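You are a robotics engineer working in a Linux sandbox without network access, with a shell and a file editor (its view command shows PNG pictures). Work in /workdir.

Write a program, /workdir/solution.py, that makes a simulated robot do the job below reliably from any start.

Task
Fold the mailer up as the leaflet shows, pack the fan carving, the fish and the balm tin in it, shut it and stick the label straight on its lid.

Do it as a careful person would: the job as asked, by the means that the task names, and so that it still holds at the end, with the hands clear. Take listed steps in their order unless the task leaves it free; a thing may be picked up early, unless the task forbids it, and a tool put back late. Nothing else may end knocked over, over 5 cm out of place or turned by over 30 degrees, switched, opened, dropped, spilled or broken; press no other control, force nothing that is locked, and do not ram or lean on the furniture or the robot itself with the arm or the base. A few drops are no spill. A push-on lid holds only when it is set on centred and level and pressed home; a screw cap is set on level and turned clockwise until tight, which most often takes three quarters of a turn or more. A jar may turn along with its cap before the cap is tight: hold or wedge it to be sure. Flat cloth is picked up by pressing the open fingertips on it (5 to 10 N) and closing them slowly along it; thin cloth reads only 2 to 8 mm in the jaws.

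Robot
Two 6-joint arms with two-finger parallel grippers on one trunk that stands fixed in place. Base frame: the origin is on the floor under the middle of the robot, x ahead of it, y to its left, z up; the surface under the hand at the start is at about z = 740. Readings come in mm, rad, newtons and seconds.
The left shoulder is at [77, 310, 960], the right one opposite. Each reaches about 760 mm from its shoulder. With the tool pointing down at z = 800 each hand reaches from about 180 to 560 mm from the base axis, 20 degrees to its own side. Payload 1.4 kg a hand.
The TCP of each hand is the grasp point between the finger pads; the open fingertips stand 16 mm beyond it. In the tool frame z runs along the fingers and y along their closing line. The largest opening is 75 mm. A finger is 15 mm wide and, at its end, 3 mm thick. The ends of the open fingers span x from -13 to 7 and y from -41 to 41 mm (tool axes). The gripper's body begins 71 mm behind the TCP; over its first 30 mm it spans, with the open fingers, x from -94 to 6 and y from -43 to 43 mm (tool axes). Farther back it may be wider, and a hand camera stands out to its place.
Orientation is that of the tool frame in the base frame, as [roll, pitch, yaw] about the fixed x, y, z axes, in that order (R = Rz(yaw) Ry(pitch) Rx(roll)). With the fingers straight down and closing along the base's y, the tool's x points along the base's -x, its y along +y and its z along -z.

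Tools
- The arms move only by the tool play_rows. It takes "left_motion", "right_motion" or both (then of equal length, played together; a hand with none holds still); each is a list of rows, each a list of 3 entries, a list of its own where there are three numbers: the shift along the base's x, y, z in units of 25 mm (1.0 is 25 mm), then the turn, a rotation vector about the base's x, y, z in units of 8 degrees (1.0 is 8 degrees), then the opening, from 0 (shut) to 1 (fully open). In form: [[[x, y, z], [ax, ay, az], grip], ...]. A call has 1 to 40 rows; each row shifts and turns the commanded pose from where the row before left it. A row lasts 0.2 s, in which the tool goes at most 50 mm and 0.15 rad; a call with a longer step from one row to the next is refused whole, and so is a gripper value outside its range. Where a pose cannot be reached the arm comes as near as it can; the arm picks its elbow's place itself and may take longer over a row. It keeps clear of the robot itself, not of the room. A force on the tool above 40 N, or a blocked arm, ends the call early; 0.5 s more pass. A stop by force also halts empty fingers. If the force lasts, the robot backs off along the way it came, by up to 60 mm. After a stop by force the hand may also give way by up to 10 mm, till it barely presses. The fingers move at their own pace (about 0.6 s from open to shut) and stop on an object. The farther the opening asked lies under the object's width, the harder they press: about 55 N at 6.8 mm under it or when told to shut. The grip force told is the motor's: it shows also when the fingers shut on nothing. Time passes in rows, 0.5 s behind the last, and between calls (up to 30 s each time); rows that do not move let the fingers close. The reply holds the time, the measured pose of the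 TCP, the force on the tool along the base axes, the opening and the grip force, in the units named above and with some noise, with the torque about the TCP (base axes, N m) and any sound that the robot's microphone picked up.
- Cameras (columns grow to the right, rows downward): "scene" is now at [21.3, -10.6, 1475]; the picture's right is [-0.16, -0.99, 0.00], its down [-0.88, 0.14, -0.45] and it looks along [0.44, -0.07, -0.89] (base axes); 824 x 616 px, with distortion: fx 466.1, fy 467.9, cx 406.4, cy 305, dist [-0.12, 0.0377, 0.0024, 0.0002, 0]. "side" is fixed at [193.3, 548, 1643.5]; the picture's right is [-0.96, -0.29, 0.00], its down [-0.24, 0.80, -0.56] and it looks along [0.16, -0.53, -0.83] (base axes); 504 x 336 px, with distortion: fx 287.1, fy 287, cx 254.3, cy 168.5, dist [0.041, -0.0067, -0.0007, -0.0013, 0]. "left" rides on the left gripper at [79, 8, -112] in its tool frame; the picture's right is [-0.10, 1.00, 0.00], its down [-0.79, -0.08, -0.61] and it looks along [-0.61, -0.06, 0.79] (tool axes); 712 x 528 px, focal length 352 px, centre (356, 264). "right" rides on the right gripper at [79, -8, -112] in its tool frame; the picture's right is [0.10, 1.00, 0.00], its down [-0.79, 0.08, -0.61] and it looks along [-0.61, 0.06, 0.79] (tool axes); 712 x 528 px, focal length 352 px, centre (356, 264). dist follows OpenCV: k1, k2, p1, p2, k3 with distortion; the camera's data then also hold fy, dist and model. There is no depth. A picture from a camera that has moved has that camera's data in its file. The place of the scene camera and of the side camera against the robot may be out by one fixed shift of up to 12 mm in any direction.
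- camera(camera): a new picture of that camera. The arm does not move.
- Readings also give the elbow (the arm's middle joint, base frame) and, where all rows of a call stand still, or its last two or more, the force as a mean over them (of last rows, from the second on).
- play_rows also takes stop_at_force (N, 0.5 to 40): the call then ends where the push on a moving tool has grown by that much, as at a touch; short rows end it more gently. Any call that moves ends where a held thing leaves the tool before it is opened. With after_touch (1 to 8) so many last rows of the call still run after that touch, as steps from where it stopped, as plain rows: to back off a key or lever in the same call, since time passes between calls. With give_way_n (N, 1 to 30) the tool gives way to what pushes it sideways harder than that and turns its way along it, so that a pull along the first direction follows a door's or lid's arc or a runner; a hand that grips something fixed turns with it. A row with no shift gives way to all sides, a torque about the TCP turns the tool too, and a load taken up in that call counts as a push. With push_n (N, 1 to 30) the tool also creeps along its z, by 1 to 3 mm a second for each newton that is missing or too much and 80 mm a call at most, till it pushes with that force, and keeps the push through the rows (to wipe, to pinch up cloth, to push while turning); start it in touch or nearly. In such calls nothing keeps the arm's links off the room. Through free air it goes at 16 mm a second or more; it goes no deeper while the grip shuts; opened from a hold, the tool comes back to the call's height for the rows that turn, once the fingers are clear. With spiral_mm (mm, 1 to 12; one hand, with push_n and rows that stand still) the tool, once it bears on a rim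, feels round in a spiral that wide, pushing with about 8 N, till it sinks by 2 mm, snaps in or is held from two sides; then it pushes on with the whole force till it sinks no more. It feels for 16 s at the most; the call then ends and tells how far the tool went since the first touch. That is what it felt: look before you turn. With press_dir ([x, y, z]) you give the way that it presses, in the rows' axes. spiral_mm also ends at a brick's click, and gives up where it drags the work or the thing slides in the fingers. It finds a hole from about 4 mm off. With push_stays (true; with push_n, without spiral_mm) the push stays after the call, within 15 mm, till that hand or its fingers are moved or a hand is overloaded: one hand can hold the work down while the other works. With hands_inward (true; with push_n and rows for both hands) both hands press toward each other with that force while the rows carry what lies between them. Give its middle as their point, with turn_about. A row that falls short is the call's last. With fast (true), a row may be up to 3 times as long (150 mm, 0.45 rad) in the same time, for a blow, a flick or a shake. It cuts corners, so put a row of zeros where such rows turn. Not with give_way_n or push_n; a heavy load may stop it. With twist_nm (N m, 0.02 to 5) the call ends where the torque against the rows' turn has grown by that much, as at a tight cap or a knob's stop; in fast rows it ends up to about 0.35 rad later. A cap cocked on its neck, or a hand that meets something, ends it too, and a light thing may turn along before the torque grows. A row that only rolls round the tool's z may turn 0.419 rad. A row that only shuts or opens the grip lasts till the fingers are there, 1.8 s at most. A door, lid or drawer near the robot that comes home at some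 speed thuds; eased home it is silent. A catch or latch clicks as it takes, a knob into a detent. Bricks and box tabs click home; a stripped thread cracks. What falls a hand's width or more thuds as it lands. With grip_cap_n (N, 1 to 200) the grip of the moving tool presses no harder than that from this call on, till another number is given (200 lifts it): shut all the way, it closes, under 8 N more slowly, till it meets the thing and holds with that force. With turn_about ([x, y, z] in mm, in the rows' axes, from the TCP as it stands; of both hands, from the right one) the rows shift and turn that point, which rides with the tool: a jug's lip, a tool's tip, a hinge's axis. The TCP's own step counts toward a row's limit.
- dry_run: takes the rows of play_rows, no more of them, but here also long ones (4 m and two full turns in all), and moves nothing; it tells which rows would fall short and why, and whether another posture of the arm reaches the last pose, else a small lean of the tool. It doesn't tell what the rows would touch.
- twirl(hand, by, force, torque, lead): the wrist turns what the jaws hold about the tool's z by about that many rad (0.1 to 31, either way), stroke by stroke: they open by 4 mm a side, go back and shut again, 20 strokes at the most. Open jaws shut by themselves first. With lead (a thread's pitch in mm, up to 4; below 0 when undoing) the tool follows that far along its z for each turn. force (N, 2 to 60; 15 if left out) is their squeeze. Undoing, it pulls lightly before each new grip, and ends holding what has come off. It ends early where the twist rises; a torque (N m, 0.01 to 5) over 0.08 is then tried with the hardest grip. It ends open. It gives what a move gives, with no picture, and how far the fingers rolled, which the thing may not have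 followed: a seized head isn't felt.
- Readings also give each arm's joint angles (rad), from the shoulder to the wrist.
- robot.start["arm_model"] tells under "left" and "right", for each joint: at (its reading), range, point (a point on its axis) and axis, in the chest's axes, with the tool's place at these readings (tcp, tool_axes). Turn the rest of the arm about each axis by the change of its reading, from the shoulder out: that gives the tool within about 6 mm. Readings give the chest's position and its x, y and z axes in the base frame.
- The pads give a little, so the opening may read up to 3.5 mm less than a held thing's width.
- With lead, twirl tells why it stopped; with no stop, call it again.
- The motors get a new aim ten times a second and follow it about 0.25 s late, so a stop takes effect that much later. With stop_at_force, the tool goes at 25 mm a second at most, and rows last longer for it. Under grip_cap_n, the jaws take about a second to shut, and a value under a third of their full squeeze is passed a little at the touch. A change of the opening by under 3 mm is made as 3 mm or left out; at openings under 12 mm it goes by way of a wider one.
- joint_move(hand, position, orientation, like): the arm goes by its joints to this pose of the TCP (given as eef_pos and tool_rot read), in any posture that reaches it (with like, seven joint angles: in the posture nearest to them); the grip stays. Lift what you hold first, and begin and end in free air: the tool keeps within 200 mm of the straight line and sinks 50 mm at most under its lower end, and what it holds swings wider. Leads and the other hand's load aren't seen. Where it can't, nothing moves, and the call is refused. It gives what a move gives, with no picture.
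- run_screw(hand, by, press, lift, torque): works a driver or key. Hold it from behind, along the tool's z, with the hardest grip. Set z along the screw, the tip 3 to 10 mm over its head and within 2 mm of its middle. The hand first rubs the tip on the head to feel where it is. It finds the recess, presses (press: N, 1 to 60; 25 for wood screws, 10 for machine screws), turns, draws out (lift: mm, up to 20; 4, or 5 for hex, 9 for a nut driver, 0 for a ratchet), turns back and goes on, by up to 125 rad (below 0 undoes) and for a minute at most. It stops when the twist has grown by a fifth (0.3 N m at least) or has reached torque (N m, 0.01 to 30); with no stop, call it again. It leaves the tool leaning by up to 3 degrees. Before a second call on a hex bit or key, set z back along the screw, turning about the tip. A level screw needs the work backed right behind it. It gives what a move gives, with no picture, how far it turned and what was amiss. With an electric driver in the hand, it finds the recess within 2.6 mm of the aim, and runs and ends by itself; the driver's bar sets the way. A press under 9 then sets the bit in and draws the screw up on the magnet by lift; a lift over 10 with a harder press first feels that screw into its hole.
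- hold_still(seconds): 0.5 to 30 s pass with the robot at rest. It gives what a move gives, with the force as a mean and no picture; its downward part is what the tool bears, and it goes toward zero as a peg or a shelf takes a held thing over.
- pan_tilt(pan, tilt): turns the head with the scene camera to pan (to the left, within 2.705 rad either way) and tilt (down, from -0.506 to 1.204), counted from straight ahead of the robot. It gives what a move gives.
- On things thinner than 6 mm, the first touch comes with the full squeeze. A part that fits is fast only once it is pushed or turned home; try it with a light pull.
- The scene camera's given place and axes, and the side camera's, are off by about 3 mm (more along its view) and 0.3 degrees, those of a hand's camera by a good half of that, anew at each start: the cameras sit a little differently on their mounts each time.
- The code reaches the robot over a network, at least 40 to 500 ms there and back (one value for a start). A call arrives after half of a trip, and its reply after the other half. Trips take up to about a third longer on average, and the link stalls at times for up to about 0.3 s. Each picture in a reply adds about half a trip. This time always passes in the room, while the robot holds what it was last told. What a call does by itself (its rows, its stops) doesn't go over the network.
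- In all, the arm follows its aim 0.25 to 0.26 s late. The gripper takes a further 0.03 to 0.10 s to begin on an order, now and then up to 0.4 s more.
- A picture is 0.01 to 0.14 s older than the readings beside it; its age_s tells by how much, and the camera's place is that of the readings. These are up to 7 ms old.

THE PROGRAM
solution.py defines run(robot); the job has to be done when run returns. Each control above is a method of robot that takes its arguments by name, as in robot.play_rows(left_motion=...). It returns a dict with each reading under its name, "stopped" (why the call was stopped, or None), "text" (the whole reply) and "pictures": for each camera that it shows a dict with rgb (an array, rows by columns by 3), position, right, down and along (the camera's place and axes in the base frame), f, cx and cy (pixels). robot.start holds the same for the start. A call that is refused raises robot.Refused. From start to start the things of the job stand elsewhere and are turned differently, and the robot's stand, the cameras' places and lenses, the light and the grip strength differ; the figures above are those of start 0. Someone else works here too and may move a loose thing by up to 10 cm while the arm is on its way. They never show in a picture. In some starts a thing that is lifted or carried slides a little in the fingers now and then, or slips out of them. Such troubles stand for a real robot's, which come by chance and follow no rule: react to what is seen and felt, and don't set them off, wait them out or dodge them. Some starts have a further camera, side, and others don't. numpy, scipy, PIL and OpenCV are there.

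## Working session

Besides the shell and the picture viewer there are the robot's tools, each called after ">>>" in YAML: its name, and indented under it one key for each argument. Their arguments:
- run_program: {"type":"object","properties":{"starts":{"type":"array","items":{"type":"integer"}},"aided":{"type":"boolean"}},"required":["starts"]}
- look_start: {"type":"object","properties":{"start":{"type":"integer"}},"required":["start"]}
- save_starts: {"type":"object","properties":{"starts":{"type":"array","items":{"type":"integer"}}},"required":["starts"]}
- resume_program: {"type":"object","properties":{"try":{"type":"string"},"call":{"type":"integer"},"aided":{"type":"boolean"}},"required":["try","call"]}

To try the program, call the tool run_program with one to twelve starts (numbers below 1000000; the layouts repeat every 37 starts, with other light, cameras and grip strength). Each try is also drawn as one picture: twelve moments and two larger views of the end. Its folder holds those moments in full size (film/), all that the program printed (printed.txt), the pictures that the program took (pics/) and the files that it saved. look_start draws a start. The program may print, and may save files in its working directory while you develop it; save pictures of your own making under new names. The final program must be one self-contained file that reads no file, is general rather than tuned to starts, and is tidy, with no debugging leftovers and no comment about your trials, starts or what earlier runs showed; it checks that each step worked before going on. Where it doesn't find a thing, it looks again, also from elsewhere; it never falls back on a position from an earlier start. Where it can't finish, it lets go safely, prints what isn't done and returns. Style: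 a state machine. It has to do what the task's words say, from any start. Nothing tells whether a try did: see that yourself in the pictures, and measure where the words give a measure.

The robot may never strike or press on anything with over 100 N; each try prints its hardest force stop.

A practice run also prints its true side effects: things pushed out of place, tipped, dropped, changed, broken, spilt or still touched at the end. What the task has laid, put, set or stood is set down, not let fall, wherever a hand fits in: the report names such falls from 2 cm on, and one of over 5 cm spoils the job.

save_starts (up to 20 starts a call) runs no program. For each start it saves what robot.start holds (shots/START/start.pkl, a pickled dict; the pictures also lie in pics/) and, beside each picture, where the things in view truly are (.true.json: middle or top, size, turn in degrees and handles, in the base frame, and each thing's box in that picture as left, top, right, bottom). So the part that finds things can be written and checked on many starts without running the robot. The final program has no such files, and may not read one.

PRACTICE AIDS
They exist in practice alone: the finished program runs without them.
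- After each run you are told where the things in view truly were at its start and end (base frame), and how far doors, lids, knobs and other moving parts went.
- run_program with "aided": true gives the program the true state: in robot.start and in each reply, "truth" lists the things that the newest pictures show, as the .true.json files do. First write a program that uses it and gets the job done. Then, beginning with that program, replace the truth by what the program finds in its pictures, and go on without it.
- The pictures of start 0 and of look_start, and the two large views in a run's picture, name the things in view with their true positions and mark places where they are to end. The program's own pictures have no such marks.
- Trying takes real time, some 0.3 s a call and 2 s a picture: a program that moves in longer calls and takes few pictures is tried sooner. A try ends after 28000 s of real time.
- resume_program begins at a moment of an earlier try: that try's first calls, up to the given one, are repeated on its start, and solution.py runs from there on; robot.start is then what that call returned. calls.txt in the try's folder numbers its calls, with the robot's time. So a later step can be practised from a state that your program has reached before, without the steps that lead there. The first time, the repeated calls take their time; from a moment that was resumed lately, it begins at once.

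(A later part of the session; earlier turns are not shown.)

```bash
cd /workdir; cat runs/077*/out.txt runs/078*/out.txt | cut -c1-200 | sed 's/\.0\b//g'
```

```text
Thu Dec 24 16:12:23 2026
403 LOC  365 -46 4 moved [-3.8  2.7] B=91 F=90 Li=24 Rbe=93 Rfe=93 Ri=31 Ro=1 Rt=1
407 over l t419 at [ 7.8 42.4 93.2] miss [ 2.8 -4.4  2.5] F [ 1.6 -4.8  0. ] p43 gap 73.9 | [359, -54, 743] -87 1 Lbe=90 Lfe=90 Li=63 Lw=-1 Lo=84 Lt=25 Rbe=93 Rfe=93 Ro=1 Rt=1
  NEAR 409 left card 8 step 7/11 finger left inner
409 straddled l t422 at [ 7.8 68.3 31.5] miss [2.8 1.  0.9] F [-2.8  2.2  4.1] p43 gap 32.6 | [359, -54, 742] -87 1 Lbe=90 Lfe=90 Li=130 Lo=90 Lt=22 Rbe=92 Rfe=92 Ro=1 Rt=1
413 sq l t426 at [ 9.3 95.  27. ] miss [ 4.3 -0.   2. ] F [-1.3 -1.8  0.8] p43 gap 8 | [360, -54, 742] -87 1 Lbe=90 Lfe=90 Li=124 Lo=90 Lt=56 Rbe=92 Rfe=92 Ro=1 Rt=1
== saved 415 squeezed t427
417 f0 l t429 at [10.  95.4 21.5] miss [5.  0.4 3.5] F [-2.9  0.4  7.8] p43 gap 9.3 | [360, -54, 742] -87 1 Lbe=90 Lfe=90 Li=120 Lo=90 Lt=59 Rbe=92 Rfe=92 Ro=1 Rt=1
419 f10 l t430 at [ 9.3 95.5 19.5] miss [4.3 0.5 1.5] F [-1.2 -1.  18.6] p43 gap 9 | [360, -55, 742] -87 1 Lbe=90 Lfe=90 Li=115 Lo=90 Lt=64 Rbe=92 Rfe=92 Ro=1 Rt=1
421 f20 l t432 at [ 8.4 96.8 17.9] miss [ 3.4  1.8 -0.1] F [-2.7  0.1 24.6] p43 gap 9 | [360, -55, 742] -87 1 Lbe=90 Lfe=90 Li=113 Lo=90 Lt=67 Rbe=92 Rfe=92 Ro=1 Rt=1
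423 f24 l t434 at [ 7.8 98.1 16.1] miss [ 2.8  3.1 -1.9] F [-3.9 -0.2 27. ] p43 gap 9.3 | [360, -55, 742] -87 1 Lbe=90 Lfe=90 Li=110 Lo=90 Lt=70 Rbe=92 Rfe=92 Ro=1 Rt=1
425 f28 l t435 at [ 5.8 99.1 13.4] miss [ 0.8  4.1 -4.6] F [-2.3  1.2 25.8] p42 gap 9.3 | [360, -55, 742] -88 1 Lbe=90 Lfe=90 Li=104 Lo=90 Lt=76 Rbe=92 Rfe=92 Ro=1 Rt=1
  SOUND 427 {'heard': 'click, click'}
427 f31 l t437 at [ 5.2 99.9 11.8] miss [ 0.2  4.9 -6.2] F [-1.4  0.6 25.4] p42 gap 9.3 | [360, -55, 742] -88 1 Lbe=90 Lfe=90 Li=100 Lo=90 Lt=80 Rbe=92 Rfe=92 Ro=1 Rt=1
428 pic left Lbe=90 Lfe=90 Li=100 Lo=90 Lt=80 Rbe=92 Rfe=92 Ro=1 Rt=1
429 pic right Lbe=90 Lfe=90 Li=100 Lo=90 Lt=80 Rbe=92 Rfe=92 Ro=1 Rt=1
Thu Dec 24 16:13:47 2026
Thu Dec 24 16:17:44 2026
90 LOC  314 -19 -3 moved [-0.  -0.1] 
== saved 92 held t94
102 table r t100 at [-44.5 258.2  -0.4] miss [-0.5 -0.8  2.1] F [-0.3  0.6 12.9] p0 gap 69.6 | [305, -23, 741] -93 0 
103 pic right 
105 f0 r t102 at [-44.6 256.7  -0.1] miss [-0.6  3.7  2.4] F [-1.7 -4.   6.6] p-0 gap 70 | [305, -23, 741] -93 0 
107 f4 r t103 at [-44.8 256.5  -0.4] miss [-0.8  3.5  2.1] F [ 2.2 -2.9 11.7] p-1 gap 70.4 | [305, -23, 741] -93 0 
109 f9 r t104 at [-44.7 255.7  -0.4] miss [-0.7  2.7  2.1] F [-1.5 -6.2  6.4] p-0 gap 70.4 | [305, -23, 741] -93 0 
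110 pic right 
112 z-1 r t105 at [-45.  250.    0.2] miss [-1.  -3.   1.2] F [ 1.5 -4.1 -2.7] p-0 gap 70.4 | [305, -23, 741] -93 0 
114 z0.5 r t106 at [-44.9 250.1   2. ] miss [-0.9 -2.9  1.5] F [ 2.4 -2.7 -2.2] p-0 gap 70.4 | [305, -23, 741] -93 0 Ro=1
115 pic right Ro=1
117 z2 r t108 at [-44.7 250.1   3.7] miss [-0.7 -2.9  1.7] F [ 3.5 -3.8 -2.6] p-0 gap 70.4 | [305, -23, 741] -93 0 Ro=1
119 z3.5 r t109 at [-44.6 249.8   4.7] miss [-0.6 -3.2  1.2] F [ 0.8 -5.6 -2.9] p-0 gap 70.4 | [305, -23, 741] -93 0 Ro=2
120 pic right Ro=2
122 z5 r t110 at [-44.7 250.    6.3] miss [-0.7 -3.   1.3] F [-0.5 -4.2 -3.1] p-0 gap 70.4 | [305, -23, 741] -93 0 Ro=2
124 z6.5 r t111 at [-44.8 249.8   7.2] miss [-0.8 -3.2  0.7] F [-1.3 -6.2 -3.9] p-0 gap 70.4 | [305, -23, 741] -93 0 Ri=1 Ro=2 Rt=1
126 z8 r t113 at [-44.6 250.    8.9] miss [-0.6 -3.   0.9] F [-0.3 -4.2 -3. ] p-0 gap 70.4 | [305, -23, 741] -93 0 Ri=1 Ro=2 Rt=1
Thu Dec 24 16:18:53 2026
```

```bash
cd /workdir && python3 - <<'E'
import cv2,numpy as np
ims=[cv2.resize(cv2.imread(f'runs/078_start23/c{n}_right.png')[120:300,180:360],None,fx=2.2,fy=2.2,interpolation=cv2.INTER_CUBIC) for n in (103,110,115,120)]
cv2.imwrite('/tmp/m.jpg',np.hstack(ims))
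E
```

```text
(no output)
```

View /tmp/m.jpg

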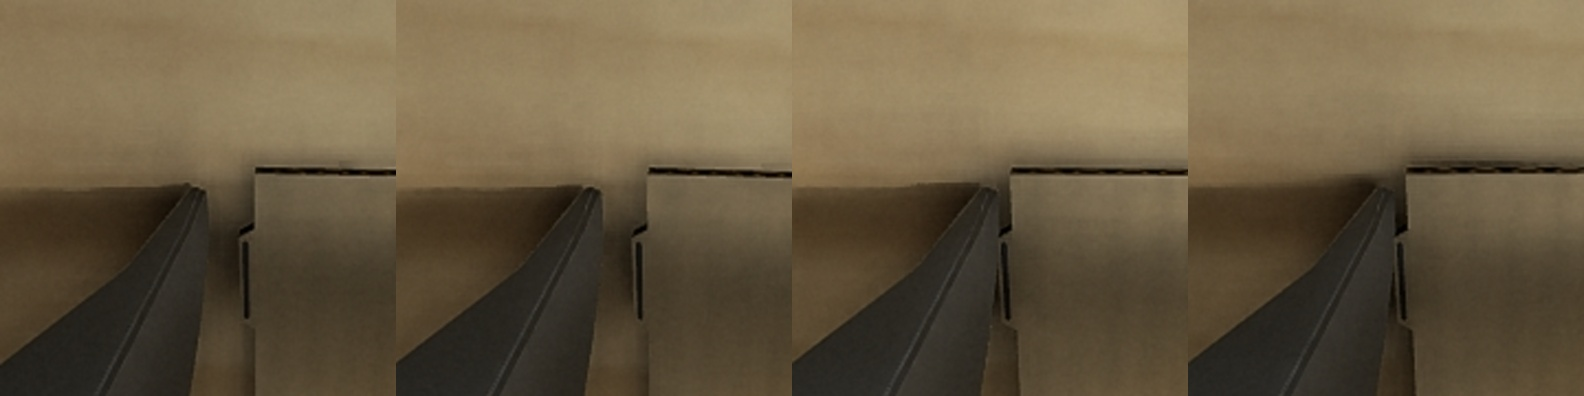

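>>> run_program:
  starts: [23,20,22,12,19,17,3,26,8]
  aided: true

```text
start 23: the program ran to its end; ended at 144 s after 166 calls; force stops 0; side effects: parcel is still touched; picture: runs/079_start23/film.png
truly, at the start (base frame, mm): mailer middle [305.0, -23.0, 741.0], turned -93.0 degrees; fan carving middle [521.0, 282.0, 757.0], turned -100.0 degrees; mailer inside top [309.0, -23.0, 743.0], turned -93.0 degrees; fish middle [442.0, 296.0, 757.0], turned -100.0 degrees; balm tin middle [363.0, 309.0, 757.0], turned -100.0 degrees; label middle [410.0, -311.0, 815.0], turned -89.0 degrees; mailer left inner wall middle [317.0, 191.0, 741.0], turned to 0.0 degrees (shut 90.0, open 0.0); mailer front wall middle [207.0, -18.0, 741.0], turned to 0.0 degrees (shut 90.0, open 0.0); mailer left wall top middle [314.0, 152.0, 741.0], turned to 0.0 degrees (shut 90.0, open 0.0); mailer left outer wall middle [312.0, 112.0, 741.0], turned to 0.0 degrees (shut 90.0, open 0.0); mailer right front ear middle [202.0, -140.0, 741.0], turned to -0.0 degrees (shut 90.0, open 0.0); mailer right outer wall middle [298.0, -158.0, 741.0], turned to 0.0 degrees (shut 90.0, open 0.0); order board middle [442.0, 295.0, 744.0], turned -100.0 degrees; mailer back wall middle [403.0, -28.0, 741.0], turned to -0.0 degrees (shut 90.0, open 0.0); mailer left front ear middle [215.0, 105.0, 741.0], turned to -0.0 degrees (shut 90.0, open 0.0); mailer left back ear middle [408.0, 94.0, 741.0], turned to 0.0 degrees (shut 90.0, open 0.0)
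truly, at the end (base frame, mm): mailer middle [306.0, -24.0, 741.0], turned -93.0 degrees; fan carving middle [521.0, 282.0, 757.0], turned -100.0 degrees; mailer inside top [310.0, -24.0, 743.0], turned -93.0 degrees; fish middle [442.0, 296.0, 757.0], turned -100.0 degrees; balm tin middle [363.0, 309.0, 757.0], turned -100.0 degrees; label middle [410.0, -311.0, 815.0], turned -89.0 degrees; mailer left outer wall middle [313.0, 111.0, 741.0], turned to 0.0 degrees (shut 90.0, open 0.0); mailer front wall middle [208.0, -19.0, 741.0], turned to 0.0 degrees (shut 90.0, open 0.0); mailer left front ear middle [216.0, 104.0, 742.0], turned to 0.0 degrees (shut 90.0, open 0.0); mailer left wall top middle [315.0, 150.0, 742.0], turned to -0.0 degrees (shut 90.0, open 0.0); mailer right wall top middle [296.0, -199.0, 742.0], turned to -0.8 degrees (shut 90.0, open 0.0); mailer back wall middle [404.0, -30.0, 741.0], turned to 0.0 degrees (shut 90.0, open 0.0); mailer right outer wall middle [298.0, -159.0, 742.0], turned to 0.5 degrees (shut 90.0, open 0.0); mailer left back ear middle [409.0, 93.0, 742.0], turned to 0.0 degrees (shut 90.0, open 0.0); mailer right inner wall middle [294.0, -238.0, 742.0], turned to -0.2 degrees (shut 90.0, open 0.0); mailer right front ear middle [202.0, -141.0, 742.0], turned to 0.0 degrees (shut 90.0, open 0.0)
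truly, parts that move: mailer left inner wall turns from 90 (shut) to 0 (open) degrees: 0 at the start, 0 to 0 on the way, -0 at the end; mailer front wall turns from 90 (shut) to 0 (open) degrees: 0 at the start, 0 to 0 on the way, 0 at the end; mailer left wall top turns from 90 (shut) to 0 (open) degrees: 0 at the start, 0 to 0 on the way, -0 at the end; mailer left outer wall turns from 90 (shut) to 0 (open) degrees: 0 at the start, 0 to 0 on the way, 0 at the end; mailer right front ear turns from 90 (shut) to 0 (open) degrees: -0 at the start, -0 to -0 on the way, 0 at the end; mailer right outer wall turns from 90 (shut) to 0 (open) degrees: 0 at the start, 0 to 0.9 on the way, 0.5 at the end; mailer back wall turns from 90 (shut) to 0 (open) degrees: -0 at the start, -0 to -0 on the way, 0 at the end; mailer left front ear turns from 90 (shut) to 0 (open) degrees: -0 at the start, -0 to -0 on the way, 0 at the end

start 20: the program ran to its end; ended at 359 s after 297 calls; force stops 0; side effects: none; picture: runs/079_start20/film.png
truly, at the start (base frame, mm): mailer middle [320.0, -172.0, 741.0], turned -90.0 degrees; fan carving middle [550.0, 165.0, 757.0], turned -90.0 degrees; mailer inside top [324.0, -172.0, 743.0], turned -90.0 degrees; fish middle [470.0, 166.0, 757.0], turned -90.0 degrees; balm tin middle [390.0, 165.0, 757.0], turned -90.0 degrees; label middle [463.0, -490.0, 815.0], turned -98.0 degrees; mailer right outer wall middle [321.0, -307.0, 741.0], turned to 0.0 degrees (shut 90.0, open 0.0); yellow duster middle [308.0, 316.0, 758.0], its own corners [[218.0, 354.0, 741.0], [199.0, 309.0, 741.0], [398.0, 315.0, 741.0], [348.0, 385.0, 743.0]], 31% lying open; mailer right back ear middle [417.0, -294.0, 741.0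], turned to 0.0 degrees (shut 90.0, open 0.0); mailer right wall top middle [321.0, -347.0, 741.0], turned to 0.0 degrees (shut 90.0, open 0.0); mailer back wall middle [418.0, -171.0, 741.0], turned to -0.0 degrees (shut 90.0, open 0.0); mailer right inner wall middle [321.0, -386.0, 741.0], turned to 0.0 degrees (shut 90.0, open 0.0); mailer right front ear middle [224.0, -295.0, 741.0], turned to -0.0 degrees (shut 90.0, open 0.0); mailer front wall middle [222.0, -172.0, 741.0], turned to 0.0 degrees (shut 90.0, open 0.0); mailer right lid wing middle [515.0, -285.0, 741.0], turned to 0.0 degrees (shut 90.0, open 0.0); mailer lid middle [515.0, -171.0, 741.0], turned to -0.0 degrees (shut 90.0, open 0.0)
truly, at the end (base frame, mm): mailer middle [321.0, -172.0, 741.0], turned -90.0 degrees; fan carving middle [550.0, 165.0, 757.0], turned -90.0 degrees; mailer inside top [325.0, -172.0, 743.0], turned -90.0 degrees; fish middle [470.0, 166.0, 757.0], turned -90.0 degrees; balm tin middle [390.0, 165.0, 757.0], turned -90.0 degrees; label middle [463.0, -490.0, 815.0], turned -98.0 degrees; mailer right back ear middle [419.0, -266.0, 769.0], turned to 90.5 degrees (shut 90.0, open 0.0); mailer left back ear middle [417.0, -48.0, 742.0], turned to 0.6 degrees (shut 90.0, open 0.0); mailer right outer wall middle [322.0, -307.0, 742.0], turned to 0.0 degrees (shut 90.0, open 0.0); mailer right inner wall middle [323.0, -378.0, 763.0], turned to 36.3 degrees (shut 90.0, open 0.0); mailer right wall top middle [322.0, -347.0, 742.0], turned to 0.8 degrees (shut 90.0, open 0.0); mailer left outer wall middle [320.0, -37.0, 742.0], turned to 0.2 degrees (shut 90.0, open 0.0); mailer left wall top middle [320.0, 3.0, 742.0], turned to 4.2 degrees (shut 90.0, open 0.0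); mailer left inner wall middle [319.0, 37.0, 762.0], turned to 28.3 degrees (shut 90.0, open 0.0); mailer left lid wing middle [515.0, -56.0, 742.0], turned to 0.0 degrees (shut 90.0, open 0.0); mailer back wall middle [419.0, -171.0, 741.0], turned to -0.0 degrees (shut 90.0, open 0.0)
truly, parts that move: mailer right outer wall turns from 90 (shut) to 0 (open) degrees: 0 at the start, -0.1 to 0.3 on the way, 0 at the end; mailer right back ear turns from 90 (shut) to 0 (open) degrees: 0 at the start, 0 to 172 on the way, 90.5 at the end; mailer right wall top turns from 90 (shut) to 0 (open) degrees: 0 at the start, 0 to 7.3 on the way, 0.8 at the end; mailer back wall turns from 90 (shut) to 0 (open) degrees: -0 at the start, -0 to -0 on the way, -0 at the end; mailer right inner wall turns from 90 (shut) to 0 (open) degrees: 0 at the start, 0 to 75.9 on the way, 36.3 at the end; mailer right front ear turns from 90 (shut) to 0 (open) degrees: -0 at the start, -0 to 172 on the way, 91 at the end; mailer front wall turns from 90 (shut) to 0 (open) degrees: 0 at the start, 0 to 0.5 on the way, 0 at the end; mailer right lid wing turns from 90 (shut) to 0 (open) degrees: 0 at the start, 0 to 0 on the way, 0 at the end

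start 22: the program ran to its end; ended at 186 s after 198 calls; force stops 0; side effects: none; picture: runs/079_start22/film.png
truly, at the start (base frame, mm): mailer middle [362.0, 27.0, 741.0], turned -96.0 degrees; fan carving middle [614.0, 365.0, 757.0], turned -91.0 degrees; mailer inside top [366.0, 27.0, 743.0], turned -96.0 degrees; fish middle [534.0, 368.0, 757.0], turned -91.0 degrees; balm tin middle [454.0, 369.0, 757.0], turned -91.0 degrees; label middle [513.0, -291.0, 815.0], turned -97.0 degrees; mailer right front ear middle [254.0, -85.0, 741.0], turned to -0.0 degrees (shut 90.0, open 0.0); mailer front wall middle [265.0, 37.0, 741.0], turned to 0.0 degrees (shut 90.0, open 0.0); mailer right outer wall middle [349.0, -107.0, 741.0], turned to 0.0 degrees (shut 90.0, open 0.0); mailer right wall top middle [345.0, -147.0, 741.0], turned to 0.0 degrees (shut 90.0, open 0.0); mailer right inner wall middle [341.0, -186.0, 741.0], turned to 0.0 degrees (shut 90.0, open 0.0); mailer right back ear middle [446.0, -104.0, 741.0], turned to 0.0 degrees (shut 90.0, open 0.0); mailer back wall middle [460.0, 17.0, 741.0], turned to -0.0 degrees (shut 90.0, open 0.0); yellow duster middle [358.0, 516.0, 758.0], its own corners [[267.0, 554.0, 741.0], [249.0, 509.0, 741.0], [448.0, 515.0, 741.0], [398.0, 585.0, 743.0]], 31% lying open; mailer left front ear middle [278.0, 159.0, 741.0], turned to -0.0 degrees (shut 90.0, open 0.0); mailer left outer wall middle [376.0, 162.0, 741.0], turned to 0.0 degrees (shut 90.0, open 0.0)
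truly, at the end (base frame, mm): mailer middle [345.0, 31.0, 741.0], turned -92.0 degrees; fan carving middle [614.0, 365.0, 757.0], turned -91.0 degrees; mailer inside top [349.0, 31.0, 743.0], turned -92.0 degrees; fish middle [534.0, 368.0, 757.0], turned -91.0 degrees; balm tin middle [454.0, 369.0, 757.0], turned -91.0 degrees; label middle [513.0, -291.0, 815.0], turned -97.0 degrees; mailer right back ear middle [438.0, -95.0, 742.0], turned to 0.4 degrees (shut 90.0, open 0.0); mailer left outer wall middle [350.0, 166.0, 742.0], turned to 0.0 degrees (shut 90.0, open 0.0); mailer left back ear middle [446.0, 151.0, 742.0], turned to 0.1 degrees (shut 90.0, open 0.0); mailer left wall top middle [351.0, 206.0, 742.0], turned to 1.0 degrees (shut 90.0, open 0.0); mailer right outer wall middle [341.0, -104.0, 742.0], turned to 0.1 degrees (shut 90.0, open 0.0); mailer left inner wall middle [353.0, 245.0, 742.0], turned to -0.0 degrees (shut 90.0, open 0.0); mailer right wall top middle [339.0, -143.0, 742.0], turned to 3.6 degrees (shut 90.0, open 0.0); mailer right inner wall middle [338.0, -177.0, 761.0], turned to 28.0 degrees (shut 90.0, open 0.0); mailer right lid wing middle [536.0, -90.0, 742.0], turned to 0.0 degrees (shut 90.0, open 0.0); mailer back wall middle [443.0, 28.0, 741.0], turned to -0.0 degrees (shut 90.0, open 0.0)
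truly, parts that move: mailer right front ear turns from 90 (shut) to 0 (open) degrees: -0 at the start, -0 to 172 on the way, 90.3 at the end; mailer front wall turns from 90 (shut) to 0 (open) degrees: 0 at the start, 0 to 0.1 on the way, 0 at the end; mailer right outer wall turns from 90 (shut) to 0 (open) degrees: 0 at the start, 0 to 10.8 on the way, 0.1 at the end; mailer right wall top turns from 90 (shut) to 0 (open) degrees: 0 at the start, 0 to 17.1 on the way, 3.6 at the end; mailer right inner wall turns from 90 (shut) to 0 (open) degrees: 0 at the start, 0 to 61.9 on the way, 28 at the end; mailer right back ear turns from 90 (shut) to 0 (open) degrees: 0 at the start, 0 to 1.2 on the way, 0.4 at the end; mailer back wall turns from 90 (shut) to 0 (open) degrees: -0 at the start, -0 to -0 on the way, -0 at the end; mailer left front ear turns from 90 (shut) to 0 (open) degrees: -0 at the start, -0 to -0 on the way, 0 at the end

start 12: the program ran to its end; ended at 373 s after 356 calls; force stops 0; side effects: parcel front is still touched; parcel right back ear is still touched; picture: runs/079_start12/film.png
truly, at the start (base frame, mm): mailer middle [424.0, -69.0, 741.0], turned -104.0 degrees; fan carving middle [600.0, 265.0, 757.0], turned -90.0 degrees; mailer inside top [428.0, -70.0, 743.0], turned -104.0 degrees; fish middle [520.0, 266.0, 757.0], turned -90.0 degrees; balm tin middle [440.0, 265.0, 757.0], turned -90.0 degrees; label middle [512.0, -383.0, 815.0], turned -96.0 degrees; yellow duster middle [358.0, 416.0, 758.0], its own corners [[268.0, 454.0, 741.0], [249.0, 409.0, 741.0], [448.0, 415.0, 741.0], [398.0, 485.0, 743.0]], 31% lying open; mailer right inner wall middle [374.0, -277.0, 741.0], turned to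 0.0 degrees (shut 90.0, open 0.0); mailer right wall top middle [383.0, -239.0, 741.0], turned to 0.0 degrees (shut 90.0, open 0.0); label feeder middle [550.0, -387.0, 777.0], turned -96.0 degrees; mailer right outer wall middle [392.0, -200.0, 741.0], turned to 0.0 degrees (shut 90.0, open 0.0); mailer right front ear middle [301.0, -166.0, 741.0], turned to -0.0 degrees (shut 90.0, open 0.0); blue duster middle [583.0, 424.0, 755.0], its own corners [[560.0, 417.0, 746.0], [515.0, 392.0, 741.0], [694.0, 396.0, 741.0], [690.0, 520.0, 741.0]], 35% lying open; mailer right back ear middle [489.0, -211.0, 741.0], turned to 0.0 degrees (shut 90.0, open 0.0); order board middle [520.0, 265.0, 744.0], turned -90.0 degrees
truly, at the end (base frame, mm): mailer middle [368.0, -52.0, 742.0], turned -89.0 degrees; fan carving middle [600.0, 265.0, 757.0], turned -90.0 degrees; mailer inside top [372.0, -52.0, 743.0], turned -89.0 degrees; fish middle [520.0, 266.0, 757.0], turned -90.0 degrees; balm tin middle [440.0, 265.0, 757.0], turned -90.0 degrees; label middle [512.0, -383.0, 815.0], turned -96.0 degrees; mailer right back ear middle [403.0, -145.0, 776.0], turned to 91.9 degrees (shut 90.0, open 0.0); mailer left front ear middle [324.0, 44.0, 782.0], turned to 87.0 degrees (shut 90.0, open 0.0); mailer right front ear middle [327.0, -146.0, 782.0], turned to 93.0 degrees (shut 90.0, open 0.0); mailer right outer wall middle [371.0, -187.0, 742.0], turned to 0.1 degrees (shut 90.0, open 0.0); mailer front wall middle [298.0, -53.0, 777.0], turned to 76.0 degrees (shut 90.0, open 0.0); mailer right wall top middle [372.0, -227.0, 742.0], turned to 3.9 degrees (shut 90.0, open 0.0); mailer right lid wing middle [427.0, -165.0, 875.0], turned to 0.0 degrees (shut 90.0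, open 0.0); mailer left back ear middle [399.0, 44.0, 776.0], turned to 88.7 degrees (shut 90.0, open 0.0); mailer back wall middle [429.0, -51.0, 778.0], turned to 92.2 degrees (shut 90.0, open 0.0); mailer left outer wall middle [366.0, 83.0, 742.0], turned to 0.0 degrees (shut 90.0, open 0.0)
truly, parts that move: mailer right inner wall turns from 90 (shut) to 0 (open) degrees: 0 at the start, 0 to 65.4 on the way, 30 at the end; mailer right wall top turns from 90 (shut) to 0 (open) degrees: 0 at the start, 0 to 17.8 on the way, 3.9 at the end; mailer right outer wall turns from 90 (shut) to 0 (open) degrees: 0 at the start, -0.1 to 10.8 on the way, 0.1 at the end; mailer right front ear turns from 90 (shut) to 0 (open) degrees: -0 at the start, -0 to 172 on the way, 93 at the end; mailer right back ear turns from 90 (shut) to 0 (open) degrees: 0 at the start, 0 to 172 on the way, 91.9 at the end; mailer left inner wall turns from 90 (shut) to 0 (open) degrees: 0 at the start, -0.2 to 63 on the way, 28.2 at the end; mailer front wall turns from 90 (shut) to 0 (open) degrees: 0 at the start, 0 to 89.5 on the way, 76 at the end; mailer left front ear turns from 90 (shut) to 0 (open) degrees: -0 at the start, -0 to 172 on the way, 87 at the end

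start 19: the program ran to its end; ended at 450 s after 434 calls; force stops 0; side effects: parcel front is still touched; parcel right back ear is still touched; picture: runs/079_start19/film.png
truly, at the start (base frame, mm): mailer middle [247.0, 30.0, 741.0], turned -69.0 degrees; fan carving middle [523.0, 326.0, 757.0], turned -103.0 degrees; mailer inside top [251.0, 31.0, 743.0], turned -69.0 degrees; fish middle [446.0, 345.0, 757.0], turned -103.0 degrees; balm tin middle [367.0, 363.0, 757.0], turned -103.0 degrees; label middle [411.0, -269.0, 815.0], turned -77.0 degrees; mailer left lid wing middle [388.0, 206.0, 741.0], turned to 0.0 degrees (shut 90.0, open 0.0); mailer back wall middle [339.0, 65.0, 741.0], turned to -0.0 degrees (shut 90.0, open 0.0); mailer left back ear middle [294.0, 179.0, 741.0], turned to 0.0 degrees (shut 90.0, open 0.0); mailer right outer wall middle [295.0, -96.0, 741.0], turned to 0.0 degrees (shut 90.0, open 0.0); mailer front wall middle [155.0, -5.0, 741.0], turned to 0.0 degrees (shut 90.0, open 0.0); mailer right back ear middle [381.0, -50.0, 741.0], turned to 0.0 degrees (shut 90.0, open 0.0); order board middle [445.0, 344.0, 744.0], turned -103.0 degrees; mailer right front ear middle [200.0, -119.0, 741.0], turned to -0.0 degrees (shut 90.0, open 0.0); mailer right wall top middle [309.0, -134.0, 741.0], turned to 0.0 degrees (shut 90.0, open 0.0); mailer left outer wall middle [199.0, 156.0, 741.0], turned to 0.0 degrees (shut 90.0, open 0.0)
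truly, at the end (base frame, mm): mailer middle [374.0, 46.0, 741.0], turned -90.0 degrees; fan carving middle [523.0, 326.0, 757.0], turned -103.0 degrees; mailer inside top [378.0, 46.0, 743.0], turned -90.0 degrees; fish middle [446.0, 345.0, 757.0], turned -103.0 degrees; balm tin middle [367.0, 363.0, 757.0], turned -103.0 degrees; label middle [411.0, -269.0, 815.0], turned -77.0 degrees; mailer right back ear middle [406.0, -49.0, 776.0], turned to 91.2 degrees (shut 90.0, open 0.0); mailer left front ear middle [331.0, 139.0, 783.0], turned to 94.1 degrees (shut 90.0, open 0.0); mailer right front ear middle [330.0, -49.0, 783.0], turned to 90.4 degrees (shut 90.0, open 0.0); mailer right outer wall middle [373.0, -89.0, 742.0], turned to 0.1 degrees (shut 90.0, open 0.0); mailer front wall middle [304.0, 46.0, 777.0], turned to 75.1 degrees (shut 90.0, open 0.0); mailer right wall top middle [373.0, -129.0, 742.0], turned to 2.9 degrees (shut 90.0, open 0.0); mailer right lid wing middle [430.0, -69.0, 874.0], turned to 0.1 degrees (shut 90.0, open 0.0); mailer back wall middle [434.0, 45.0, 778.0], turned to 92.2 degrees (shut 90.0, open 0.0); mailer left back ear middle [408.0, 140.0, 776.0], turned to 89.8 degrees (shut 90.0, open 0.0); mailer left outer wall middle [376.0, 181.0, 742.0], turned to 0.0 degrees (shut 90.0, open 0.0)
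truly, parts that move: mailer left lid wing turns from 90 (shut) to 0 (open) degrees: 0 at the start, 0 to 0.1 on the way, 0 at the end; mailer back wall turns from 90 (shut) to 0 (open) degrees: -0 at the start, -0 to 92.2 on the way, 92.2 at the end; mailer left back ear turns from 90 (shut) to 0 (open) degrees: 0 at the start, 0 to 169.9 on the way, 89.8 at the end; mailer right outer wall turns from 90 (shut) to 0 (open) degrees: 0 at the start, 0 to 12 on the way, 0.1 at the end; mailer front wall turns from 90 (shut) to 0 (open) degrees: 0 at the start, 0 to 89.3 on the way, 75.1 at the end; mailer right back ear turns from 90 (shut) to 0 (open) degrees: 0 at the start, 0 to 172 on the way, 91.2 at the end; mailer right front ear turns from 90 (shut) to 0 (open) degrees: -0 at the start, -0 to 172 on the way, 90.4 at the end; mailer right wall top turns from 90 (shut) to 0 (open) degrees: 0 at the start, 0 to 16.1 on the way, 2.9 at the end

start 17: the program ran to its end; ended at 404 s after 412 calls; force stops 0; side effects: parcel front is still touched; parcel right back ear is still touched; picture: runs/079_start17/film.png
truly, at the start (base frame, mm): mailer middle [350.0, -71.0, 741.0], turned -56.0 degrees; fan carving middle [609.0, 252.0, 757.0], turned -95.0 degrees; mailer inside top [354.0, -69.0, 743.0], turned -56.0 degrees; fish middle [529.0, 260.0, 757.0], turned -95.0 degrees; balm tin middle [449.0, 265.0, 757.0], turned -95.0 degrees; label middle [509.0, -395.0, 815.0], turned -85.0 degrees; mailer front wall middle [270.0, -127.0, 741.0], turned to 0.0 degrees (shut 90.0, open 0.0); mailer right front ear middle [340.0, -227.0, 741.0], turned to -0.0 degrees (shut 90.0, open 0.0); mailer right outer wall middle [427.0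, -183.0, 741.0], turned to 0.0 degrees (shut 90.0, open 0.0); mailer left front ear middle [201.0, -25.0, 741.0], turned to -0.0 degrees (shut 90.0, open 0.0); yellow duster middle [358.0, 416.0, 758.0], its own corners [[268.0, 454.0, 741.0], [249.0, 409.0, 741.0], [448.0, 415.0, 741.0], [398.0, 485.0, 743.0]], 31% lying open; mailer right wall top middle [449.0, -216.0, 741.0], turned to 0.0 degrees (shut 90.0, open 0.0); mailer back wall middle [431.0, -16.0, 741.0], turned to -0.0 degrees (shut 90.0, open 0.0); mailer left outer wall middle [274.0, 40.0, 741.0], turned to 0.0 degrees (shut 90.0, open 0.0); mailer right back ear middle [499.0, -118.0, 741.0], turned to 0.0 degrees (shut 90.0, open 0.0); mailer right inner wall middle [471.0, -248.0, 741.0], turned to 0.0 degrees (shut 90.0, open 0.0)
truly, at the end (base frame, mm): mailer middle [366.0, -56.0, 741.0], turned -90.0 degrees; fan carving middle [609.0, 252.0, 757.0], turned -95.0 degrees; mailer inside top [370.0, -56.0, 743.0], turned -90.0 degrees; fish middle [529.0, 260.0, 757.0], turned -95.0 degrees; balm tin middle [449.0, 265.0, 757.0], turned -95.0 degrees; label middle [509.0, -395.0, 815.0], turned -85.0 degrees; mailer right back ear middle [398.0, -151.0, 776.0], turned to 90.8 degrees (shut 90.0, open 0.0); mailer left front ear middle [324.0, 40.0, 782.0], turned to 88.0 degrees (shut 90.0, open 0.0); mailer right front ear middle [324.0, -150.0, 782.0], turned to 91.7 degrees (shut 90.0, open 0.0); mailer right outer wall middle [366.0, -191.0, 742.0], turned to 0.3 degrees (shut 90.0, open 0.0); mailer front wall middle [297.0, -56.0, 777.0], turned to 77.1 degrees (shut 90.0, open 0.0); mailer right wall top middle [366.0, -231.0, 742.0], turned to 0.7 degrees (shut 90.0, open 0.0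); mailer right lid wing middle [423.0, -171.0, 874.0], turned to 0.1 degrees (shut 90.0, open 0.0); mailer left back ear middle [399.0, 39.0, 776.0], turned to 89.0 degrees (shut 90.0, open 0.0); mailer back wall middle [426.0, -56.0, 778.0], turned to 92.2 degrees (shut 90.0, open 0.0); mailer left outer wall middle [366.0, 79.0, 742.0], turned to 0.2 degrees (shut 90.0, open 0.0)
truly, parts that move: mailer front wall turns from 90 (shut) to 0 (open) degrees: 0 at the start, 0 to 89.4 on the way, 77.1 at the end; mailer right front ear turns from 90 (shut) to 0 (open) degrees: -0 at the start, -0 to 172 on the way, 91.7 at the end; mailer right outer wall turns from 90 (shut) to 0 (open) degrees: 0 at the start, 0 to 10.9 on the way, 0.3 at the end; mailer left front ear turns from 90 (shut) to 0 (open) degrees: -0 at the start, -0 to 172 on the way, 88 at the end; mailer right wall top turns from 90 (shut) to 0 (open) degrees: 0 at the start, 0 to 13.3 on the way, 0.7 at the end; mailer back wall turns from 90 (shut) to 0 (open) degrees: -0 at the start, -0 to 92.2 on the way, 92.2 at the end; mailer left outer wall turns from 90 (shut) to 0 (open) degrees: 0 at the start, 0 to 11.2 on the way, 0.2 at the end; mailer right back ear turns from 90 (shut) to 0 (open) degrees: 0 at the start, 0 to 172 on the way, 90.8 at the end

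start 3: the program ran to its end; ended at 377 s after 418 calls; force stops 0; side effects: parcel front is still touched; parcel right back ear is still touched; picture: runs/079_start3/film.png
truly, at the start (base frame, mm): mailer middle [340.0, -166.0, 741.0], turned -89.0 degrees; fan carving middle [553.0, 155.0, 757.0], turned -93.0 degrees; mailer inside top [344.0, -166.0, 743.0], turned -89.0 degrees; fish middle [473.0, 160.0, 757.0], turned -93.0 degrees; balm tin middle [393.0, 164.0, 757.0], turned -93.0 degrees; label middle [462.0, -485.0, 815.0], turned -90.0 degrees; mailer right outer wall middle [342.0, -301.0, 741.0], turned to 0.0 degrees (shut 90.0, open 0.0); mailer front wall middle [242.0, -168.0, 741.0], turned to 0.0 degrees (shut 90.0, open 0.0); mailer right front ear middle [245.0, -291.0, 741.0], turned to -0.0 degrees (shut 90.0, open 0.0); mailer back wall middle [438.0, -165.0, 741.0], turned to -0.0 degrees (shut 90.0, open 0.0); mailer right wall top middle [343.0, -341.0, 741.0], turned to 0.0 degrees (shut 90.0, open 0.0); mailer right back ear middle [439.0, -288.0, 741.0], turned to 0.0 degrees (shut 90.0, open 0.0); yellow duster middle [308.0, 316.0, 758.0], its own corners [[218.0, 354.0, 741.0], [199.0, 309.0, 741.0], [398.0, 315.0, 741.0], [348.0, 385.0, 743.0]], 31% lying open; mailer right inner wall middle [343.0, -381.0, 741.0], turned to 0.0 degrees (shut 90.0, open 0.0); mailer left outer wall middle [338.0, -31.0, 741.0], turned to 0.0 degrees (shut 90.0, open 0.0); mailer left front ear middle [241.0, -45.0, 741.0], turned to -0.0 degrees (shut 90.0, open 0.0)
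truly, at the end (base frame, mm): mailer middle [367.0, -153.0, 742.0], turned -91.0 degrees; fan carving middle [553.0, 155.0, 757.0], turned -93.0 degrees; mailer inside top [371.0, -153.0, 743.0], turned -91.0 degrees; fish middle [473.0, 160.0, 757.0], turned -93.0 degrees; balm tin middle [393.0, 164.0, 757.0], turned -93.0 degrees; label middle [462.0, -485.0, 815.0], turned -90.0 degrees; mailer right back ear middle [398.0, -249.0, 776.0], turned to 89.3 degrees (shut 90.0, open 0.0); mailer left front ear middle [324.0, -56.0, 783.0], turned to 86.8 degrees (shut 90.0, open 0.0); mailer right outer wall middle [364.0, -288.0, 742.0], turned to 0.1 degrees (shut 90.0, open 0.0); mailer right front ear middle [319.0, -246.0, 783.0], turned to 91.1 degrees (shut 90.0, open 0.0); mailer front wall middle [295.0, -151.0, 776.0], turned to 72.5 degrees (shut 90.0, open 0.0); mailer right wall top middle [363.0, -328.0, 742.0], turned to 0.6 degrees (shut 90.0, open 0.0); mailer right lid wing middle [424.0, -269.0, 875.0], turned to 0.1 degrees (shut 90.0, open 0.0); mailer back wall middle [428.0, -155.0, 778.0], turned to 90.9 degrees (shut 90.0, open 0.0); mailer left back ear middle [403.0, -59.0, 776.0], turned to 88.5 degrees (shut 90.0, open 0.0); mailer left outer wall middle [371.0, -18.0, 742.0], turned to 0.0 degrees (shut 90.0, open 0.0)
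truly, parts that move: mailer right outer wall turns from 90 (shut) to 0 (open) degrees: 0 at the start, 0 to 10.7 on the way, 0.1 at the end; mailer front wall turns from 90 (shut) to 0 (open) degrees: 0 at the start, 0 to 89.1 on the way, 72.5 at the end; mailer right front ear turns from 90 (shut) to 0 (open) degrees: -0 at the start, -0 to 172 on the way, 91.1 at the end; mailer back wall turns from 90 (shut) to 0 (open) degrees: -0 at the start, -0 to 90.9 on the way, 90.9 at the end; mailer right wall top turns from 90 (shut) to 0 (open) degrees: 0 at the start, -1.7 to 14.5 on the way, 0.6 at the end; mailer right back ear turns from 90 (shut) to 0 (open) degrees: 0 at the start, 0 to 172 on the way, 89.3 at the end; mailer right inner wall turns from 90 (shut) to 0 (open) degrees: 0 at the start, 0 to 73.1 on the way, 33.6 at the end; mailer left outer wall turns from 90 (shut) to 0 (open) degrees: 0 at the start, 0 to 11.5 on the way, 0 at the end

start 26: the program ran to its end; ended at 343 s after 358 calls; force stops 0; side effects: parcel front is still touched; parcel right back ear is still touched; picture: runs/079_start26/film.png
truly, at the start (base frame, mm): mailer middle [409.0, -119.0, 741.0], turned -100.0 degrees; fan carving middle [625.0, 217.0, 757.0], turned -90.0 degrees; mailer inside top [413.0, -120.0, 743.0], turned -100.0 degrees; fish middle [545.0, 218.0, 757.0], turned -90.0 degrees; balm tin middle [465.0, 216.0, 757.0], turned -90.0 degrees; label middle [510.0, -450.0, 815.0], turned -90.0 degrees; yellow duster middle [358.0, 366.0, 758.0], its own corners [[268.0, 404.0, 741.0], [249.0, 359.0, 741.0], [448.0, 365.0, 741.0], [398.0, 435.0, 743.0]], 31% lying open; mailer front wall middle [313.0, -102.0, 741.0],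 turned to 0.0 degrees (shut 90.0, open 0.0); mailer right front ear middle [292.0, -222.0, 741.0], turned to -0.0 degrees (shut 90.0, open 0.0); mailer right outer wall middle [384.0, -252.0, 741.0], turned to 0.0 degrees (shut 90.0, open 0.0); mailer right wall top middle [377.0, -291.0, 741.0], turned to 0.0 degrees (shut 90.0, open 0.0); mailer left front ear middle [336.0, 19.0, 741.0], turned to -0.0 degrees (shut 90.0, open 0.0); mailer right inner wall middle [370.0, -330.0, 741.0], turned to 0.0 degrees (shut 90.0, open 0.0); mailer back wall middle [505.0, -137.0, 741.0], turned to -0.0 degrees (shut 90.0, open 0.0); mailer right back ear middle [482.0, -257.0, 741.0], turned to 0.0 degrees (shut 90.0, open 0.0); mailer left outer wall middle [433.0, 14.0, 741.0], turned to 0.0 degrees (shut 90.0, open 0.0)
truly, at the end (base frame, mm): mailer middle [367.0, -99.0, 741.0], turned -89.0 degrees; fan carving middle [625.0, 217.0, 757.0], turned -90.0 degrees; mailer inside top [371.0, -99.0, 743.0], turned -89.0 degrees; fish middle [545.0, 218.0, 757.0], turned -90.0 degrees; balm tin middle [465.0, 216.0, 757.0], turned -90.0 degrees; label middle [510.0, -450.0, 815.0], turned -90.0 degrees; mailer right back ear middle [401.0, -192.0, 776.0], turned to 92.4 degrees (shut 90.0, open 0.0); mailer left front ear middle [324.0, -6.0, 782.0], turned to 92.8 degrees (shut 90.0, open 0.0); mailer right front ear middle [326.0, -193.0, 782.0], turned to 92.1 degrees (shut 90.0, open 0.0); mailer right outer wall middle [369.0, -234.0, 742.0], turned to 0.2 degrees (shut 90.0, open 0.0); mailer front wall middle [298.0, -100.0, 777.0], turned to 77.5 degrees (shut 90.0, open 0.0); mailer right wall top middle [369.0, -274.0, 742.0], turned to 1.6 degrees (shut 90.0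, open 0.0); mailer right lid wing middle [425.0, -213.0, 874.0], turned to 0.1 degrees (shut 90.0, open 0.0); mailer left back ear middle [399.0, -4.0, 776.0], turned to 89.8 degrees (shut 90.0, open 0.0); mailer back wall middle [428.0, -98.0, 778.0], turned to 92.2 degrees (shut 90.0, open 0.0); mailer left outer wall middle [366.0, 36.0, 742.0], turned to 0.0 degrees (shut 90.0, open 0.0)
truly, parts that move: mailer front wall turns from 90 (shut) to 0 (open) degrees: 0 at the start, 0 to 89.5 on the way, 77.5 at the end; mailer right front ear turns from 90 (shut) to 0 (open) degrees: -0 at the start, -0 to 172 on the way, 92.1 at the end; mailer right outer wall turns from 90 (shut) to 0 (open) degrees: 0 at the start, -0.1 to 13.3 on the way, 0.2 at the end; mailer right wall top turns from 90 (shut) to 0 (open) degrees: 0 at the start, 0 to 14.8 on the way, 1.6 at the end; mailer left front ear turns from 90 (shut) to 0 (open) degrees: -0 at the start, -0 to 171.9 on the way, 92.8 at the end; mailer right inner wall turns from 90 (shut) to 0 (open) degrees: 0 at the start, -0.1 to 65.8 on the way, 29.8 at the end; mailer back wall turns from 90 (shut) to 0 (open) degrees: -0 at the start, -0 to 92.2 on the way, 92.2 at the end; mailer right back ear turns from 90 (shut) to 0 (open) degrees: 0 at the start, 0 to 172 on the way, 92.4 at the end

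start 8: the program ran to its end; ended at 436 s after 370 calls; force stops 0; side effects: parcel right back ear is still touched; parcel left inner is still touched; picture: runs/079_start8/film.png
truly, at the start (base frame, mm): mailer middle [290.0, -20.0, 741.0], turned -90.0 degrees; fan carving middle [503.0, 315.0, 757.0], turned -90.0 degrees; mailer inside top [294.0, -20.0, 743.0], turned -90.0 degrees; fish middle [423.0, 316.0, 757.0], turned -90.0 degrees; balm tin middle [343.0, 314.0, 757.0], turned -90.0 degrees; label middle [409.0, -338.0, 815.0], turned -89.0 degrees; mailer right outer wall middle [290.0, -155.0, 741.0], turned to 0.0 degrees (shut 90.0, open 0.0); mailer right back ear middle [387.0, -142.0, 741.0], turned to 0.0 degrees (shut 90.0, open 0.0); mailer back wall middle [388.0, -20.0, 741.0], turned to -0.0 degrees (shut 90.0, open 0.0); mailer right wall top middle [290.0, -195.0, 741.0], turned to 0.0 degrees (shut 90.0, open 0.0); mailer left inner wall middle [290.0, 194.0, 741.0], turned to 0.0 degrees (shut 90.0, open 0.0); mailer right front ear middle [193.0, -143.0, 741.0], turned to -0.0 degrees (shut 90.0, open 0.0); mailer right inner wall middle [290.0, -234.0, 741.0], turned to 0.0 degrees (shut 90.0, open 0.0); mailer left wall top middle [290.0, 155.0, 741.0], turned to 0.0 degrees (shut 90.0, open 0.0); mailer front wall middle [192.0, -20.0, 741.0], turned to 0.0 degrees (shut 90.0, open 0.0); mailer right lid wing middle [485.0, -134.0, 741.0], turned to 0.0 degrees (shut 90.0, open 0.0)
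truly, at the end (base frame, mm): mailer middle [375.0, -16.0, 741.0], turned -93.0 degrees; fan carving middle [503.0, 315.0, 757.0], turned -90.0 degrees; mailer inside top [379.0, -16.0, 743.0], turned -93.0 degrees; fish middle [423.0, 316.0, 757.0], turned -90.0 degrees; balm tin middle [343.0, 314.0, 757.0], turned -90.0 degrees; label middle [409.0, -338.0, 815.0], turned -89.0 degrees; mailer right back ear middle [405.0, -113.0, 777.0], turned to 89.6 degrees (shut 90.0, open 0.0); mailer left inner wall middle [378.0, 46.0, 813.0], turned to 94.9 degrees (shut 90.0, open 0.0); mailer left wall top middle [380.0, 82.0, 818.0], turned to 7.8 degrees (shut 90.0, open 0.0); mailer right outer wall middle [368.0, -151.0, 742.0], turned to 0.3 degrees (shut 90.0, open 0.0); mailer left back ear middle [414.0, 74.0, 777.0], turned to 95.4 degrees (shut 90.0, open 0.0); mailer left outer wall middle [380.0, 82.0, 778.0], turned to 89.8 degrees (shut 90.0, open 0.0); mailer right front ear middle [313.0, -107.0, 786.0], turned to 92.2 degrees (shut 90.0, open 0.0); mailer back wall middle [437.0, -19.0, 778.0], turned to 88.6 degrees (shut 90.0, open 0.0); mailer lid middle [440.0, -19.0, 874.0], turned to -0.1 degrees (shut 90.0, open 0.0); mailer left lid wing middle [446.0, 95.0, 875.0], turned to 0.1 degrees (shut 90.0, open 0.0)
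truly, parts that move: mailer right outer wall turns from 90 (shut) to 0 (open) degrees: 0 at the start, 0 to 1.6 on the way, 0.3 at the end; mailer right back ear turns from 90 (shut) to 0 (open) degrees: 0 at the start, 0 to 172 on the way, 89.6 at the end; mailer back wall turns from 90 (shut) to 0 (open) degrees: -0 at the start, -0 to 89.1 on the way, 88.6 at the end; mailer right wall top turns from 90 (shut) to 0 (open) degrees: 0 at the start, 0 to 12.6 on the way, 0.3 at the end; mailer left inner wall turns from 90 (shut) to 0 (open) degrees: 0 at the start, 0 to 96.5 on the way, 94.9 at the end; mailer right front ear turns from 90 (shut) to 0 (open) degrees: -0 at the start, -0 to 170.8 on the way, 92.2 at the end; mailer right inner wall turns from 90 (shut) to 0 (open) degrees: 0 at the start, 0 to 69.1 on the way, 32.1 at the end; mailer left wall top turns from 90 (shut) to 0 (open) degrees: 0 at the start, 0 to 14.5 on the way, 7.8 at the end
```

```bash
cd /workdir; awk 'NR%8==1' /tmp/load.txt | cut -c1-90; for d in runs/079_*; do echo "== $d"; grep -E "LOC (drag|started)|STOP|SOUND|END" $d/out.txt | cut -c1-60 | tr '\n' ';' | sed 's/moved[^;]*//g'; echo; grep saved $d/out.txt | tail -1; tail -3 $d/out.txt | cut -c1-200; done
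```

```text
16:23:53 0.07 0.02 0.00 2/126 9664 1 cpu 48266 0 22130 5903231 1565 0 1106 16179 0 0
16:27:53 0.45 0.28 0.11 2/174 9807 37 cpu 53244 0 23305 5944114 1588 0 1168 17093 0 0
16:31:53 0.06 0.17 0.09 4/164 9883 29 cpu 55059 0 24053 5988818 1592 0 1208 17812 0 0
16:35:53 0.14 0.13 0.09 1/161 9939 29 cpu 56305 0 24489 6035026 1593 0 1232 17926 0 0
16:39:53 0.00 0.06 0.07 1/144 10025 14 cpu 57297 0 24915 6081293 1601 0 1262 18235 0 0
== runs/079_start12
89 LOC drag 428 -64 -14 ;112 LOC drag 341 -58 -1 ;143 LOC started 11 341 -59 -1 ;234 LOC started 11 341 -58 -1 ;
== saved 345 pinched t364
<run_path>.Failed: ('front',) only 76.1

356 pic scene B=92 F=76 Lbe=89 Lfe=87 Rbe=92 Rfe=93 Rt=4
== runs/079_start17
79 LOC drag 356 -64 35 ;102 LOC drag 340 -60 6 ;125 LOC drag 342 -58 3 ;164 LOC started 11 342 -59 3 ;263 LOC started 11 343 -59 2 ;290 LOC started 8 343 -59 2 ;
== saved 401 pinched t396
<run_path>.Failed: ('front',) only 77.1

412 pic scene B=92 F=77 Lbe=89 Lfe=88 Rbe=91 Rfe=92 Rt=1
== runs/079_start19
77 LOC drag 242 32 21 ;102 LOC drag 273 34 13 ;125 LOC drag 281 36 10 ;148 LOC drag 286 37 7 ;205 LOC started 11 289 37 6 ;308 LOC started 11 290 37 6 ;
== saved 423 pinched t442
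<run_path>.Failed: ('front',) only 75.1

434 pic scene B=92 F=75 Lbe=90 Lfe=94 Rbe=91 Rfe=90 Rt=3
== runs/079_start20
79 LOC drag 311 -172 0 ;112 LOC started 11 311 -172 -0 ;211 LOC started 11 311 -173 0 ;238 LOC started 8 311 -173 0 ;
== saved 79 dragged t102
<run_path>.Failed: ('left back ear',) only 0.6

297 pic scene Lbe=1 Li=28 Lt=4 Rbe=90 Ri=36 Rt=1
== runs/079_start22
87 LOC drag 362 29 -5 ;110 LOC drag 345 34 -1 ;141 LOC started 11 345 34 -1 ;
== saved 110 dragged t106
<run_path>.Failed: ('right back ear',) only 0.4

198 pic scene Lt=1 Ri=28 Rt=4
== runs/079_start23
83 LOC drag 314 -19 -3 ;114 LOC started 11 314 -19 -3 ;139 LOC started 8 315 -20 -3 ;164 LOC started 14 315 -20 -3 ;
== saved 83 dragged t83
<run_path>.Failed: side

166 pic scene Rt=-1
== runs/079_start26
79 LOC drag 413 -121 -10 ;102 LOC drag 347 -114 -1 ;135 LOC started 11 347 -114 -1 ;230 LOC started 11 348 -115 -1 ;
== saved 347 pinched t336
<run_path>.Failed: ('front',) only 77.5

358 pic scene B=92 F=78 Lbe=90 Lfe=93 Rbe=92 Rfe=92 Rt=2
== runs/079_start3
77 LOC drag 344 -160 1 ;112 LOC started 11 344 -161 1 ;141 LOC started 8 345 -161 1 ;170 LOC started 14 345 -161 1 ;267 LOC started 11 345 -161 1 ;294 LOC started 8 345 -161 1 ;
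== saved 407 pinched t370
<run_path>.Failed: ('front',) only 72.6

418 pic scene B=91 F=72 Lbe=88 Lfe=87 Rbe=89 Rfe=91 Rt=1
== runs/079_start8
79 LOC drag 293 -22 0 ;114 LOC started 11 293 -22 -0 ;210 LOC started 11 295 -23 -0 ;  STOP 369 stopped in row 3 (left hand): the arm was blocked;
== saved 348 lifted t409
<run_path>.Failed: stopped in row 3 (left hand): the arm was blocked; the commanded pose is now the measured one

370 pic scene B=89 Lbe=95 Li=95 Lo=90 Lt=8 Rbe=90 Rfe=92
```

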